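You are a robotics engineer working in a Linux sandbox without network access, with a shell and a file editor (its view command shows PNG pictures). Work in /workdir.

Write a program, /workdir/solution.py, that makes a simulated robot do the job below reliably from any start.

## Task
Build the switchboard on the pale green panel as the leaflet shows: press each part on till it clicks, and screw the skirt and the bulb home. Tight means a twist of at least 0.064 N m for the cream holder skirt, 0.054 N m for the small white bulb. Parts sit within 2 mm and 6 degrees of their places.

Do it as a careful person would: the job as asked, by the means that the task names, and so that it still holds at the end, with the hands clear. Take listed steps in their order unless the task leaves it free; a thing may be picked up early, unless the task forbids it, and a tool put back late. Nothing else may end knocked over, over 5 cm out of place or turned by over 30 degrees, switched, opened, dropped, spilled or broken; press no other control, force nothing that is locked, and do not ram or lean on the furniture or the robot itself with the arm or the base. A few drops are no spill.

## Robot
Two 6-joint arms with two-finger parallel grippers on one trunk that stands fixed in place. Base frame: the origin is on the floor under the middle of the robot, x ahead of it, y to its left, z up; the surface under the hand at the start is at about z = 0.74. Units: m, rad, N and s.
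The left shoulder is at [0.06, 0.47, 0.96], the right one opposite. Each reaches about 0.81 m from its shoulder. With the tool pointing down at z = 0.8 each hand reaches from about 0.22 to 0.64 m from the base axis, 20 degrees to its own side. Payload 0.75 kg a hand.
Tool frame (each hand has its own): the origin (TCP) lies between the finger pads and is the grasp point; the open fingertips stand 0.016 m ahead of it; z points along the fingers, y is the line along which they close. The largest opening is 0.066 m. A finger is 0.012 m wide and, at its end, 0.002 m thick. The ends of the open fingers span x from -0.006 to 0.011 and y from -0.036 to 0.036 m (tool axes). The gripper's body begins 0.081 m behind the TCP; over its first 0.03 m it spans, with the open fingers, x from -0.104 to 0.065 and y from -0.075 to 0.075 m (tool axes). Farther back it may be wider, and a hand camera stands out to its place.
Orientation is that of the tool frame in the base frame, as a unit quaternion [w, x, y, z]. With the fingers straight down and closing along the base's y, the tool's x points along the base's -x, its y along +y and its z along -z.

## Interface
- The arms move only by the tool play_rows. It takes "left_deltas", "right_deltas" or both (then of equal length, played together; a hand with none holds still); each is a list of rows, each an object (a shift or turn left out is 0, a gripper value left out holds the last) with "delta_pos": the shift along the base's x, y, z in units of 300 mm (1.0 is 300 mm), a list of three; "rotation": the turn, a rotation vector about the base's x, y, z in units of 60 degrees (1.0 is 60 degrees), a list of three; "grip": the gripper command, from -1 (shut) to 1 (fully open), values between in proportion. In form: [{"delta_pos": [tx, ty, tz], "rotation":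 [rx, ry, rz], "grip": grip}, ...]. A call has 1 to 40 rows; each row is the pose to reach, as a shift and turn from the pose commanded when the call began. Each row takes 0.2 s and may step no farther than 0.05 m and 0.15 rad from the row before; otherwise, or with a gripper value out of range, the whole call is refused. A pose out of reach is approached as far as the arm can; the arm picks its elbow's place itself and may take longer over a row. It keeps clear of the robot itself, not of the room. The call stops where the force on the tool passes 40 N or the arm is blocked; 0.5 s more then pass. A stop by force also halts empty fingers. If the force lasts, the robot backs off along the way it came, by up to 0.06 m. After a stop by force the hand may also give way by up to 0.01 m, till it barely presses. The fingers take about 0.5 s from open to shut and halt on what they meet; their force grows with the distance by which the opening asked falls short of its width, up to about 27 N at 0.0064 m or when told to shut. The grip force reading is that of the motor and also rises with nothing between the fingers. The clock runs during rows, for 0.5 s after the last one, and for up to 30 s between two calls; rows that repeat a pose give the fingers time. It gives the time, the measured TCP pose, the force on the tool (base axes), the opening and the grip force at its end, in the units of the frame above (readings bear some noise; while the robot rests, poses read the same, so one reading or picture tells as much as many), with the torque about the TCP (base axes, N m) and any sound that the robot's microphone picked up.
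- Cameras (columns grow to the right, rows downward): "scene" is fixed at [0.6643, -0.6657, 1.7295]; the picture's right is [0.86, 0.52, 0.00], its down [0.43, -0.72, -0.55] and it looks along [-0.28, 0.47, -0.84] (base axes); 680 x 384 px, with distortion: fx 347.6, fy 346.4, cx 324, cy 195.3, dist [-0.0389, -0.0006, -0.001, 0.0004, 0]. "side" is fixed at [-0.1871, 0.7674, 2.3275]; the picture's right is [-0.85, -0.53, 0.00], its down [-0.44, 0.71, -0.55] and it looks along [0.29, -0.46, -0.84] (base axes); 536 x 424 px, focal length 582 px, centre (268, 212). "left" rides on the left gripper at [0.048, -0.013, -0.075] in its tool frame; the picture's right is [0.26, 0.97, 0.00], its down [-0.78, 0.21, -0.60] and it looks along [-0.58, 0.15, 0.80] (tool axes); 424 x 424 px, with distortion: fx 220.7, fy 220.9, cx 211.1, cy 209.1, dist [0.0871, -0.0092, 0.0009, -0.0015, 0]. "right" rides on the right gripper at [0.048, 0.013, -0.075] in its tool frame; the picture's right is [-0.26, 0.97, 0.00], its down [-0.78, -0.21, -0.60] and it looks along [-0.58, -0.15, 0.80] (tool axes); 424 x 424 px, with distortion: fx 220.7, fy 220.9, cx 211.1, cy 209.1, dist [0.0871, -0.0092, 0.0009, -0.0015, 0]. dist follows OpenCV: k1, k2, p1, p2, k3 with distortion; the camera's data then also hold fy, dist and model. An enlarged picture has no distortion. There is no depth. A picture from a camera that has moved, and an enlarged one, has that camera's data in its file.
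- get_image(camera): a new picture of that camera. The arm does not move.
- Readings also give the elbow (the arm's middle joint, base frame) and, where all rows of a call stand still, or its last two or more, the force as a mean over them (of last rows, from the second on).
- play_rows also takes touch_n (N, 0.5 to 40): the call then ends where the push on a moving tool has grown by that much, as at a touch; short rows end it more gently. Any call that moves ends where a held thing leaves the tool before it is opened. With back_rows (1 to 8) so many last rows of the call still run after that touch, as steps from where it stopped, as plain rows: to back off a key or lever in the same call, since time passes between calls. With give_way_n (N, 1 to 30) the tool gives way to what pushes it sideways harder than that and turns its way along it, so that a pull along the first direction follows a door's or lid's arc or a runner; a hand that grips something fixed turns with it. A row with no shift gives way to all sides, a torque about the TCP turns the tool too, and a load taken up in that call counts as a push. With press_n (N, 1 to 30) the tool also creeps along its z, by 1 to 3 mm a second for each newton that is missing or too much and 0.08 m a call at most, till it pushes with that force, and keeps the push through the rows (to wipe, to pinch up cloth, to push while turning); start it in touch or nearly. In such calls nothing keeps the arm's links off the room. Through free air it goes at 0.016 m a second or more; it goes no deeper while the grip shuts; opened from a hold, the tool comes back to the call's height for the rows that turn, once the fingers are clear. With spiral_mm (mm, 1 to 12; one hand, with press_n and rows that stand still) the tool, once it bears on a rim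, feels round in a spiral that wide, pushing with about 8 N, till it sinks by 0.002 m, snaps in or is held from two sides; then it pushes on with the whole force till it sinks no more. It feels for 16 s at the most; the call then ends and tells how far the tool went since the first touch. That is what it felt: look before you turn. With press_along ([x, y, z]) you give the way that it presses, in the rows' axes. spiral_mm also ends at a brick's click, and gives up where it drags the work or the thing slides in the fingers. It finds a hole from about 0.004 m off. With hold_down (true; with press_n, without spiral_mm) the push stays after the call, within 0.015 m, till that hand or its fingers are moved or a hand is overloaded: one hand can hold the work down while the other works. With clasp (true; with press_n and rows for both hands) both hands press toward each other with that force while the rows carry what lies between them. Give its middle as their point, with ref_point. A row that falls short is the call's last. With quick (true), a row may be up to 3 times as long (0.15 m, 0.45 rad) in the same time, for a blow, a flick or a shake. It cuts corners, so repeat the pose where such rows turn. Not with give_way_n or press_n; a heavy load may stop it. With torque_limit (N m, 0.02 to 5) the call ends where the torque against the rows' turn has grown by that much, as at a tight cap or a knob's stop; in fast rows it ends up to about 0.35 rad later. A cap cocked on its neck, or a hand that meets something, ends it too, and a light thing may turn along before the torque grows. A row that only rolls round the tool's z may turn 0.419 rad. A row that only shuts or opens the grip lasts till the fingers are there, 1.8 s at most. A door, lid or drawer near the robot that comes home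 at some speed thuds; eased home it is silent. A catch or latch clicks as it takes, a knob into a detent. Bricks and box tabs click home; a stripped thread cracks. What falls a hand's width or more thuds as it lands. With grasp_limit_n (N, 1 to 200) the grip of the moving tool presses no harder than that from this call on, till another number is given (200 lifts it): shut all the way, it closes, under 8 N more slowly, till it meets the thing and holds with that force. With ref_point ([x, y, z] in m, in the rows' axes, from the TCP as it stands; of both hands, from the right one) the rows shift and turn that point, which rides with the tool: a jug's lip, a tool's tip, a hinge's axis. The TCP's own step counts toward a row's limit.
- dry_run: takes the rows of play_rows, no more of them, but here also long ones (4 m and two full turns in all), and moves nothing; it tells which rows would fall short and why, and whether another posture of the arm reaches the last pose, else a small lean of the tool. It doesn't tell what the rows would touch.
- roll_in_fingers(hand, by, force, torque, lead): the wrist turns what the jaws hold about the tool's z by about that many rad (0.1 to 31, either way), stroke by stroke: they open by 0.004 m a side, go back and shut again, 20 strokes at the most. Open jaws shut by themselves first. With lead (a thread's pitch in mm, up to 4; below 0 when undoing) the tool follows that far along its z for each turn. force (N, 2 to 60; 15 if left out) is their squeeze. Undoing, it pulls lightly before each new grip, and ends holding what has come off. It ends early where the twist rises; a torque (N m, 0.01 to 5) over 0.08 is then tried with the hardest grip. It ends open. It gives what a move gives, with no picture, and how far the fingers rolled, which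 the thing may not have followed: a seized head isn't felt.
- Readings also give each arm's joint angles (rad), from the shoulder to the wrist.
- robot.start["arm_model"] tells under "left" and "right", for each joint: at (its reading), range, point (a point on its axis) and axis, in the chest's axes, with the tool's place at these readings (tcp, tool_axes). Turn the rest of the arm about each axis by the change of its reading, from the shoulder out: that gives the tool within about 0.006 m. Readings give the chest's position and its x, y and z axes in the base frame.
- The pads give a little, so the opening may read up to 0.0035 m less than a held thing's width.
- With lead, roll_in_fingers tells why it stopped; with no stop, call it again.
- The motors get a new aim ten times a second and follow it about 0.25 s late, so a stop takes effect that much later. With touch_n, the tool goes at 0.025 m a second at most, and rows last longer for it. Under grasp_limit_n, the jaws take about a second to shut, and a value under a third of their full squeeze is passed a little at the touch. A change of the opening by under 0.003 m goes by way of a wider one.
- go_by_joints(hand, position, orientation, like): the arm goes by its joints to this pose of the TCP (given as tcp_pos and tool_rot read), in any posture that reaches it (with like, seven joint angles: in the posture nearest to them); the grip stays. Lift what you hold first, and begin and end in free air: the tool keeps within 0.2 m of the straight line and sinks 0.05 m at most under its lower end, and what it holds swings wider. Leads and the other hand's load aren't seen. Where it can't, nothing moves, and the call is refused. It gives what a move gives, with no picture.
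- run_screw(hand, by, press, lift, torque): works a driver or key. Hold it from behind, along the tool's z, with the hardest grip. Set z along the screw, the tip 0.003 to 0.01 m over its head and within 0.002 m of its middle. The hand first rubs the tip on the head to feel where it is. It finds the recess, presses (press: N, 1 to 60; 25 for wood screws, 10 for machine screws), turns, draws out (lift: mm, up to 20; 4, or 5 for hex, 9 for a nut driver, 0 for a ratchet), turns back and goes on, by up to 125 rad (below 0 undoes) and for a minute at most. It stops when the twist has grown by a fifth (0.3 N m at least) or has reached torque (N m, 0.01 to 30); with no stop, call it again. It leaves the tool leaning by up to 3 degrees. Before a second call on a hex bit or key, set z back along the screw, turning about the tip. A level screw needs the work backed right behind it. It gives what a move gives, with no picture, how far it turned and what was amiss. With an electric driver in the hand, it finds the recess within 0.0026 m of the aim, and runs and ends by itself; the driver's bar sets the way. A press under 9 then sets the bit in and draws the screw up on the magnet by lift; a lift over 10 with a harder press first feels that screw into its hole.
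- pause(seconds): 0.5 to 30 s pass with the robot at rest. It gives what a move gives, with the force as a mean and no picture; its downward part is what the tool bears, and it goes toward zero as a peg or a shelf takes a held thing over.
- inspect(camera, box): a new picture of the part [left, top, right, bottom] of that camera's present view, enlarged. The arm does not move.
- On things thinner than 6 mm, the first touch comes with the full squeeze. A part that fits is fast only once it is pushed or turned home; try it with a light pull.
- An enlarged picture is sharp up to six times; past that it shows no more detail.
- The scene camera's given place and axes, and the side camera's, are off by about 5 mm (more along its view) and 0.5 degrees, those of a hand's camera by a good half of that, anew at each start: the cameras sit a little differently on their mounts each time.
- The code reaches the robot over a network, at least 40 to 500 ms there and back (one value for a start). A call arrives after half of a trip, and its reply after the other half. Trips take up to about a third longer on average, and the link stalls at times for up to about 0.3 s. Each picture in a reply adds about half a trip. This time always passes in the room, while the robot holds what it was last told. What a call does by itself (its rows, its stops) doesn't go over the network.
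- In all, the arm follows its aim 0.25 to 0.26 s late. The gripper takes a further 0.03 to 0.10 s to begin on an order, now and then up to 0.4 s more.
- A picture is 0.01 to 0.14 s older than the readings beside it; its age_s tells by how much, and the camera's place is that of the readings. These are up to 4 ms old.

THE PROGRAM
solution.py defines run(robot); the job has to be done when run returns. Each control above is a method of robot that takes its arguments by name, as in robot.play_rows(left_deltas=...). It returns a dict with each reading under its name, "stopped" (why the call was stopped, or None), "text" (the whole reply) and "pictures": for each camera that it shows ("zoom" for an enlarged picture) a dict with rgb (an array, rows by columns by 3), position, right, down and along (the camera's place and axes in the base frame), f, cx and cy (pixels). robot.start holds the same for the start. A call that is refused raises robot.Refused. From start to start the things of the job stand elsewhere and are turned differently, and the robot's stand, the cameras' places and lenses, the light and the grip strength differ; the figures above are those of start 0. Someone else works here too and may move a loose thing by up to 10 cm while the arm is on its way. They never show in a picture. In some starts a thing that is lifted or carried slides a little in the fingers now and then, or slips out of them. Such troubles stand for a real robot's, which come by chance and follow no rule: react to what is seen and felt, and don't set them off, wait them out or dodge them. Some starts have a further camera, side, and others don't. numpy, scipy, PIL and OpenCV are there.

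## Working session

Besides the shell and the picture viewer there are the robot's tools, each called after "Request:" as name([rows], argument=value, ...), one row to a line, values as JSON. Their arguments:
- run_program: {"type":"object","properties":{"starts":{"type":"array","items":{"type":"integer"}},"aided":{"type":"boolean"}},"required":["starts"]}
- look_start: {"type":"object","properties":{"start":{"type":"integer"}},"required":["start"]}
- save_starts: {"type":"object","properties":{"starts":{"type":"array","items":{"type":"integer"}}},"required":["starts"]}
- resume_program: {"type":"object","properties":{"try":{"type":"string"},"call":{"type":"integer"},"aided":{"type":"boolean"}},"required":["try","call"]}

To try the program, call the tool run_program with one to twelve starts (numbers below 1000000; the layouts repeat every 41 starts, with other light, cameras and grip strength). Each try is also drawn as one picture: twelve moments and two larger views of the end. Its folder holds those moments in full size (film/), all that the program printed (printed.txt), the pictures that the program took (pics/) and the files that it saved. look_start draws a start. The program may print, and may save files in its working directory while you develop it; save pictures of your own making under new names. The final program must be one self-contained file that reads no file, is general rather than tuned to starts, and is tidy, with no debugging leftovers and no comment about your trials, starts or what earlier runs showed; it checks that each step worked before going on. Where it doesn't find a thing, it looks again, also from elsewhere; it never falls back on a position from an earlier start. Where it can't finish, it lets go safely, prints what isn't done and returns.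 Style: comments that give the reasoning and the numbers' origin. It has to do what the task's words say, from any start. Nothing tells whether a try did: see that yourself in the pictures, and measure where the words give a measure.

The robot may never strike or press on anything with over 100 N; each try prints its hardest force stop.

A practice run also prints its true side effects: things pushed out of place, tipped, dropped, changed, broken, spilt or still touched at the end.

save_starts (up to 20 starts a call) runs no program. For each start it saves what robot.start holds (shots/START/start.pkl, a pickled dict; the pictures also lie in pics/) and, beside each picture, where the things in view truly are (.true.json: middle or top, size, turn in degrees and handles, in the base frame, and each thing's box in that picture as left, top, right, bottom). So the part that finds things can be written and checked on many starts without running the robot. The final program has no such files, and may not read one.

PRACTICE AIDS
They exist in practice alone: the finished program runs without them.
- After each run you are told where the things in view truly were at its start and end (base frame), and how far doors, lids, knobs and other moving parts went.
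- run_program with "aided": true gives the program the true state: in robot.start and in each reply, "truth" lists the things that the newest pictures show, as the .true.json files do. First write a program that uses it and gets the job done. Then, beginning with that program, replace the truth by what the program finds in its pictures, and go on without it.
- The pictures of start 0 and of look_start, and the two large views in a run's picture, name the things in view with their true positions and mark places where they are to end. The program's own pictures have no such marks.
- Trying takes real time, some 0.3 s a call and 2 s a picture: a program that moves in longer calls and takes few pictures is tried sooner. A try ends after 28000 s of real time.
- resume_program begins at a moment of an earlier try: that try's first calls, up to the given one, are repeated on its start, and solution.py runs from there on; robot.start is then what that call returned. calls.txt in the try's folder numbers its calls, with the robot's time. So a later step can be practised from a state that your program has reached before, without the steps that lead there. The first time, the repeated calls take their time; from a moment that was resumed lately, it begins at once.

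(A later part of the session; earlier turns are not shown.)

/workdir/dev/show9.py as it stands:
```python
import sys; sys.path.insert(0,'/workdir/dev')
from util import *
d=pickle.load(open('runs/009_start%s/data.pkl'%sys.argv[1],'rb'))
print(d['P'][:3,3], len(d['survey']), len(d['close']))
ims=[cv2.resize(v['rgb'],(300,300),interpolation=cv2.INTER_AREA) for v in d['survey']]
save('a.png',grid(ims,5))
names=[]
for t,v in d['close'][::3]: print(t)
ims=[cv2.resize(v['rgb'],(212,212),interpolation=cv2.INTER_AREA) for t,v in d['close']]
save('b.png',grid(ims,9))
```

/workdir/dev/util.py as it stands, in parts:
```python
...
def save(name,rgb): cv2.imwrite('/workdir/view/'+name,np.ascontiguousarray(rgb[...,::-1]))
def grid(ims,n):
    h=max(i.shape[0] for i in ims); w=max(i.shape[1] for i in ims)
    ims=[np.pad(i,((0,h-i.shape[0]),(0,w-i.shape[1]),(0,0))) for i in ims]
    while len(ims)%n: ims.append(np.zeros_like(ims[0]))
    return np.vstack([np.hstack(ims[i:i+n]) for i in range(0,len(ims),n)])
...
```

View /workdir/view/a.png

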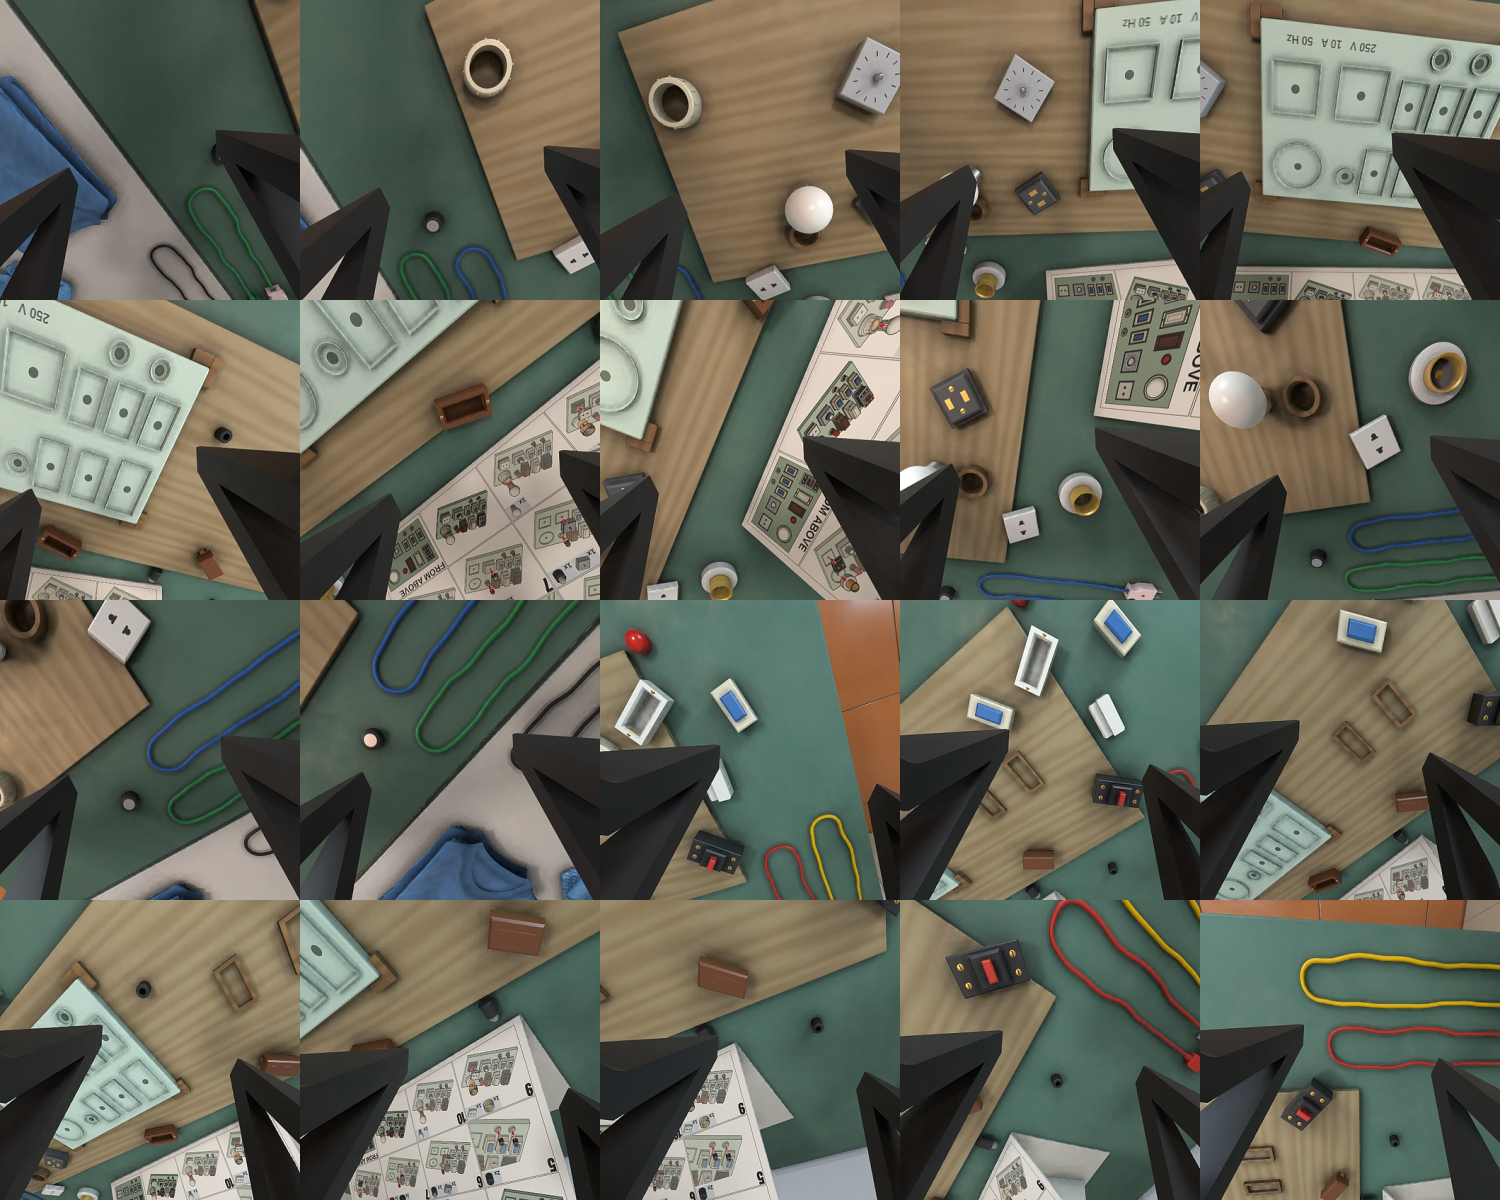

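View /workdir/view/b.png

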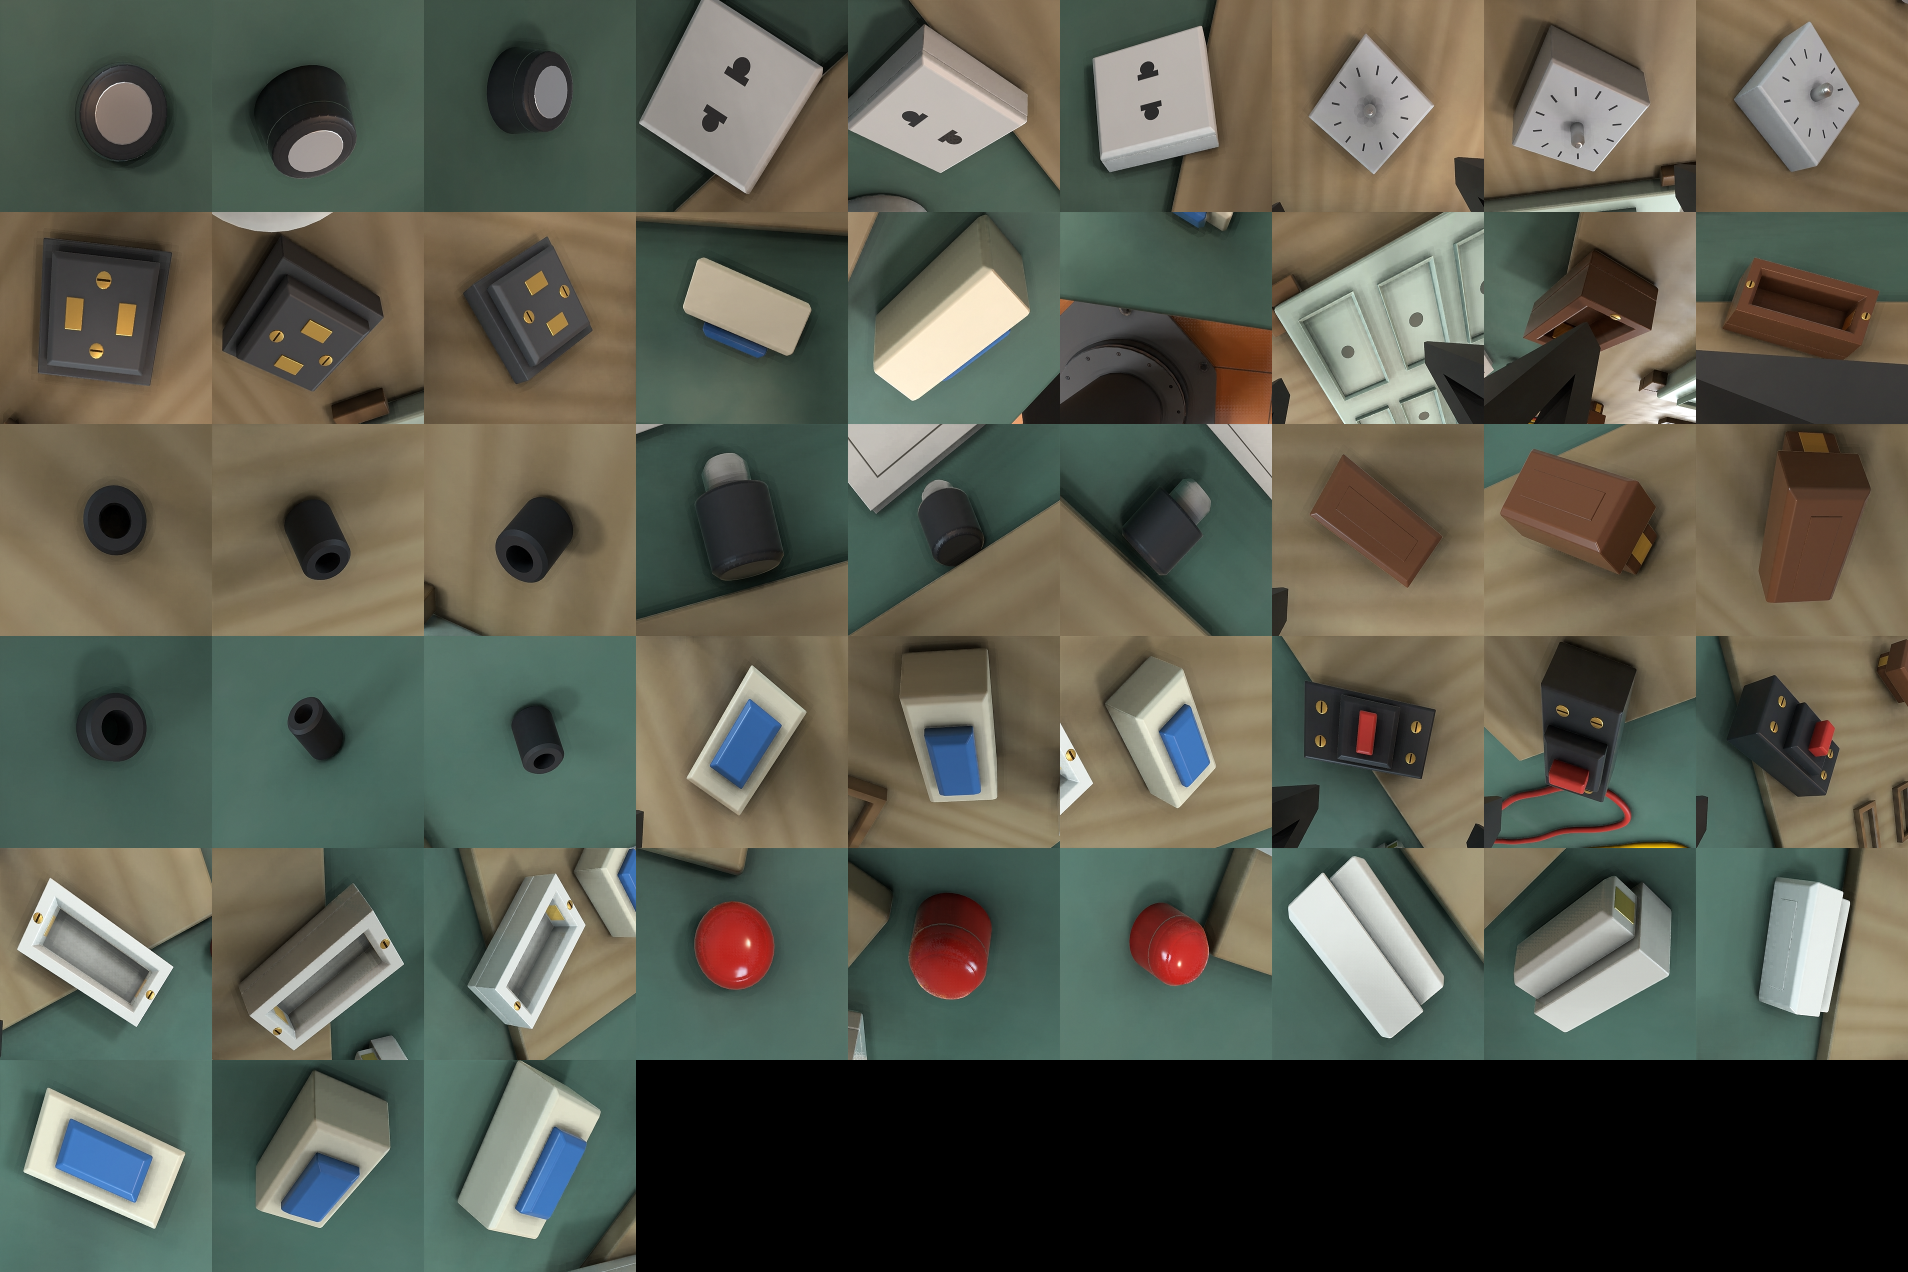

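```bash
cd /workdir
python3 - <<'E'
import json,glob
t=json.load(open(glob.glob('/workdir/shots/0/pics/*scene.true.json')[0]))
t=t if isinstance(t,list) else t.get('things',t)
for x in t: print({k:v for k,v in x.items() if k!='box'})
E
cat runs/009_start0/printed.txt | tail -20; tail -5 runs/009_start0/calls.txt; ls runs/009_start0
```

```text
{'name': 'black circuit breaker', 'centre': [0.453, 0.325, 0.761], 'size': [0.032, 0.06, 0.043], 'yaw': 171.0, 'tilt': 0, 'foot_top_z': [0.74, 0.783]}
{'name': 'white fuse base', 'centre': [0.517, 0.093, 0.758], 'size': [0.027, 0.054, 0.019], 'yaw': 111.0, 'tilt': 0, 'foot_top_z': [0.749, 0.768]}
{'name': 'white fuse carrier', 'centre': [0.558, 0.234, 0.762], 'size': [0.023, 0.044, 0.026], 'yaw': 137.0, 'tilt': 0, 'foot_top_z': [0.749, 0.775]}
{'name': 'brown fuse base', 'centre': [0.626, 0.149, 0.755], 'size': [0.027, 0.054, 0.019], 'yaw': 118.0, 'tilt': 11, 'foot_top_z': [0.74, 0.77]}
{'name': 'brown fuse carrier', 'centre': [0.521, 0.173, 0.762], 'size': [0.023, 0.044, 0.026], 'yaw': 170.0, 'tilt': 0, 'foot_top_z': [0.749, 0.775]}
{'name': 'cream light switch', 'centre': [0.618, -0.129, 0.758], 'size': [0.024, 0.044, 0.024], 'yaw': 110.0, 'tilt': 16, 'foot_top_z': [0.739, 0.776]}
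{'name': 'cream light switch', 'centre': [0.323, 0.069, 0.761], 'size': [0.024, 0.044, 0.024], 'yaw': -112.0, 'tilt': 0, 'foot_top_z': [0.749, 0.773]}
{'name': 'cream light switch', 'centre': [0.43, 0.037, 0.761], 'size': [0.024, 0.044, 0.024], 'yaw': 161.0, 'tilt': 0, 'foot_top_z': [0.749, 0.773]}
{'name': 'rubber cable bush', 'centre': [0.292, 0.309, 0.748], 'size': [0.013, 0.013, 0.017], 'yaw': 177.0, 'tilt': 0, 'foot_top_z': [0.74, 0.757]}
{'name': 'rubber cable bush', 'centre': [0.385, 0.263, 0.748], 'size': [0.013, 0.013, 0.017], 'yaw': 73.0, 'tilt': 0, 'foot_top_z': [0.74, 0.757]}
{'name': 'pilot lamp body', 'centre': [0.637, 0.074, 0.752], 'size': [0.018, 0.018, 0.025], 'yaw': -161.0, 'tilt': 0, 'foot_top_z': [0.74, 0.765]}
{'name': 'red lamp lens', 'centre': [0.42, 0.266, 0.748], 'size': [0.018, 0.018, 0.017], 'yaw': -18.0, 'tilt': 0, 'foot_top_z': [0.74, 0.757]}
{'name': 'grey fan regulator', 'centre': [0.301, -0.304, 0.763], 'size': [0.046, 0.046, 0.034], 'yaw': -82.0, 'tilt': 15, 'foot_top_z': [0.74, 0.786]}
{'name': 'black regulator knob', 'centre': [0.497, -0.379, 0.757], 'size': [0.025, 0.026, 0.016], 'yaw': -52.0, 'tilt': 0, 'foot_top_z': [0.749, 0.765]}
{'name': 'outlet contact base', 'centre': [0.369, -0.514, 0.759], 'size': [0.044, 0.044, 0.02], 'yaw': -109.0, 'tilt': 0, 'foot_top_z': [0.749, 0.769]}
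{'name': 'white outlet cover', 'centre': [0.498, -0.55, 0.755], 'size': [0.044, 0.044, 0.012], 'yaw': -111.0, 'tilt': 0, 'foot_top_z': [0.749, 0.761]}
Traceback (most recent call last):
  File "solution.py", line 577, in run
    A,park,P,rng=setup(robot); out=dict(P=P,survey=[],close=[],truth=robot.start['truth'],mount={h:a.mount for h,a in A.items()})
                 ~~~~~^^^^^^^
  File "solution.py", line 570, in setup
    a.follow(a.joint_line(a.q,g),rest=2); v=a.look(corners,1.0); m=match_dots(v)
    ~~~~~~~~^^^^^^^^^^^^^^^^^^^^^^^^^^^^
  File "solution.py", line 270, in follow
    raise Halted(stopped)
<run_path>.Halted: stopped in row 5 (left hand): the force on the tool passed its limit at 47 N (the readings are from after the stop) (hand on the other arm); the commanded pose is now the measured one
59 136.9 s play_rows
60 137.8 s play_rows
61 138.0 s inspect
62 139.1 s play_rows
63 140.7 s play_rows
calls.txt
film
film.png
pics
printed.txt
solution.py
```

View /workdir/start0/pics/000_side.png

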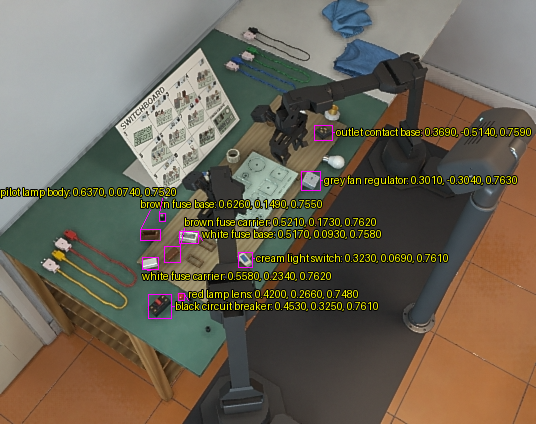

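View /workdir/view/scenes1.png

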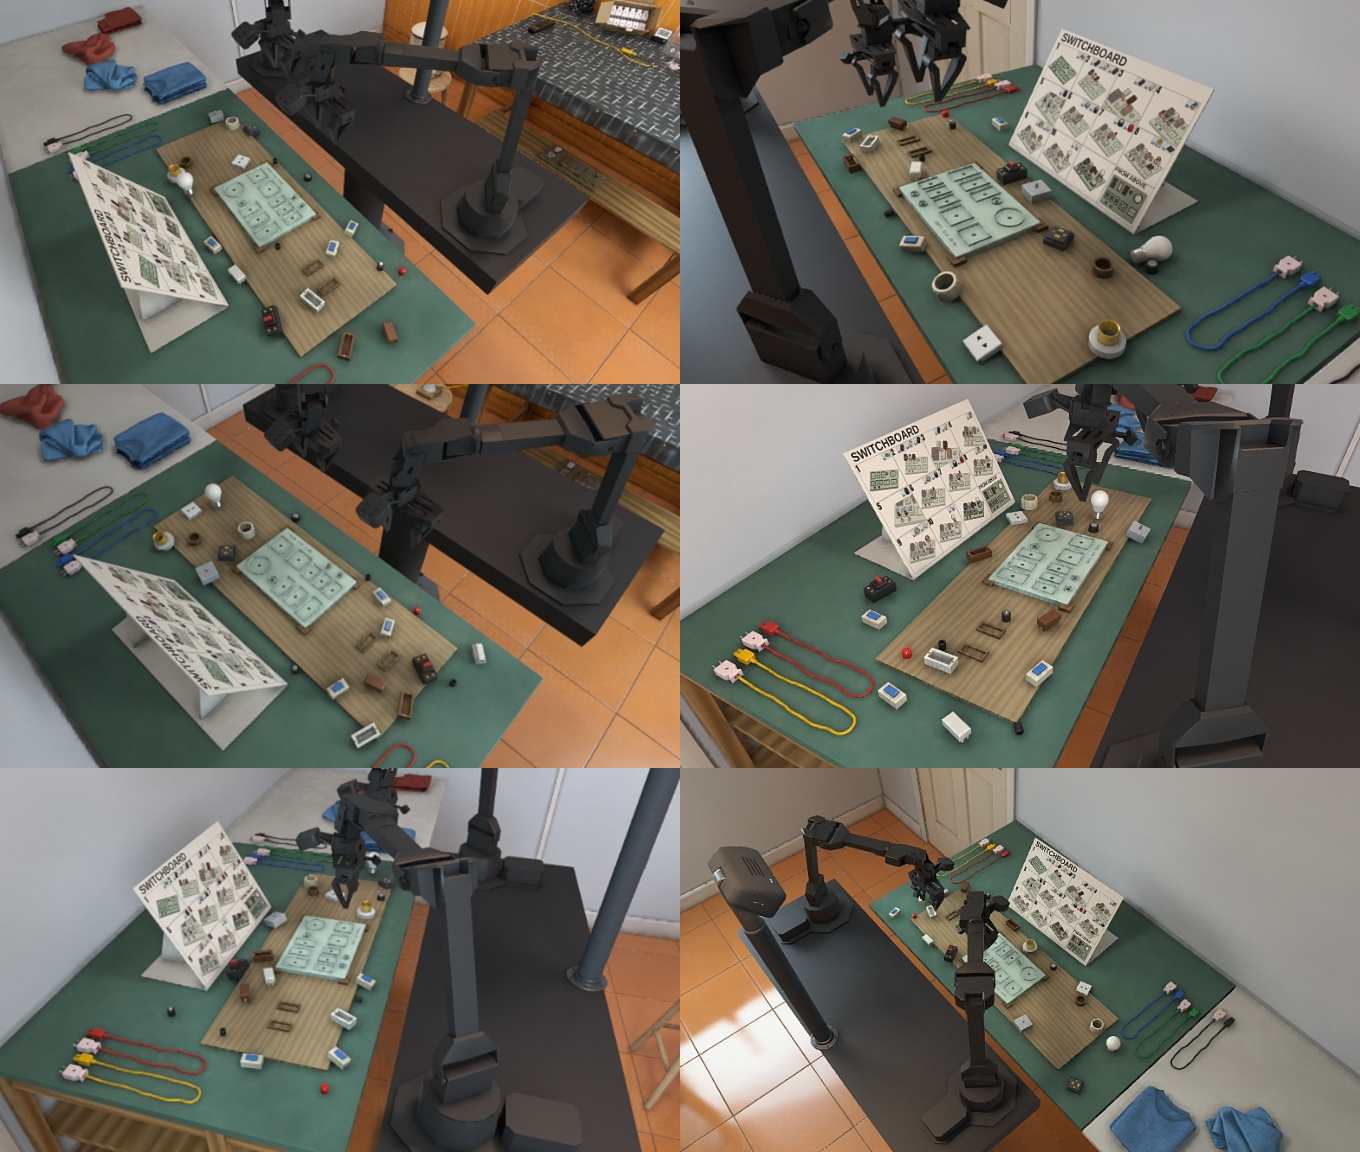

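```bash
cd /workdir && python3 - <<'E'
import sys; sys.path.insert(0,'/workdir/dev')
from util import *
d=pickle.load(open('runs/009_start36/data.pkl','rb'))
ims=[]
for i,(t,v) in enumerate(d['close']):
    if 'carrier' in t['name'] or 'pilot' in t['name'] or 'knob' in t['name']:
        ims.append(cv2.resize(v['rgb'],(250,250),interpolation=cv2.INTER_AREA))
        if i%3==0: print(t)
fs=sorted(glob.glob('runs/007_start0/pics/*zoom.png')); print(len(fs))
for f in fs[-12:]: ims.append(cv2.resize(cv2.imread(f)[...,::-1],(250,250),interpolation=cv2.INTER_AREA))
print(fs[-12:])
save('a.png',grid(ims,6))
E
```

```text
{'name': 'black regulator knob', 'centre': [0.28, -0.084, 0.748], 'size': [0.025, 0.026, 0.016], 'yaw': -124.0, 'tilt': 0, 'foot_top_z': [0.74, 0.756]}
{'name': 'white fuse carrier', 'centre': [0.64, 0.316, 0.753], 'size': [0.023, 0.044, 0.026], 'yaw': 127.0, 'tilt': 180, 'foot_top_z': [0.74, 0.766]}
{'name': 'brown fuse carrier', 'centre': [0.625, 0.415, 0.751], 'size': [0.023, 0.044, 0.026], 'yaw': -15.0, 'tilt': 64, 'foot_top_z': [0.735, 0.767]}
{'name': 'pilot lamp body', 'centre': [0.568, 0.488, 0.761], 'size': [0.018, 0.018, 0.025], 'yaw': -176.0, 'tilt': 0, 'foot_top_z': [0.749, 0.774]}
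25
['runs/007_start0/pics/047_zoom.png', 'runs/007_start0/pics/050_zoom.png', 'runs/007_start0/pics/053_zoom.png', 'runs/007_start0/pics/057_zoom.png', 'runs/007_start0/pics/060_zoom.png', 'runs/007_start0/pics/062_zoom.png', 'runs/007_start0/pics/066_zoom.png', 'runs/007_start0/pics/069_zoom.png', 'runs/007_start0/pics/071_zoom.png', 'runs/007_start0/pics/075_zoom.png', 'runs/007_start0/pics/077_zoom.png', 'runs/007_start0/pics/080_zoom.png']
```

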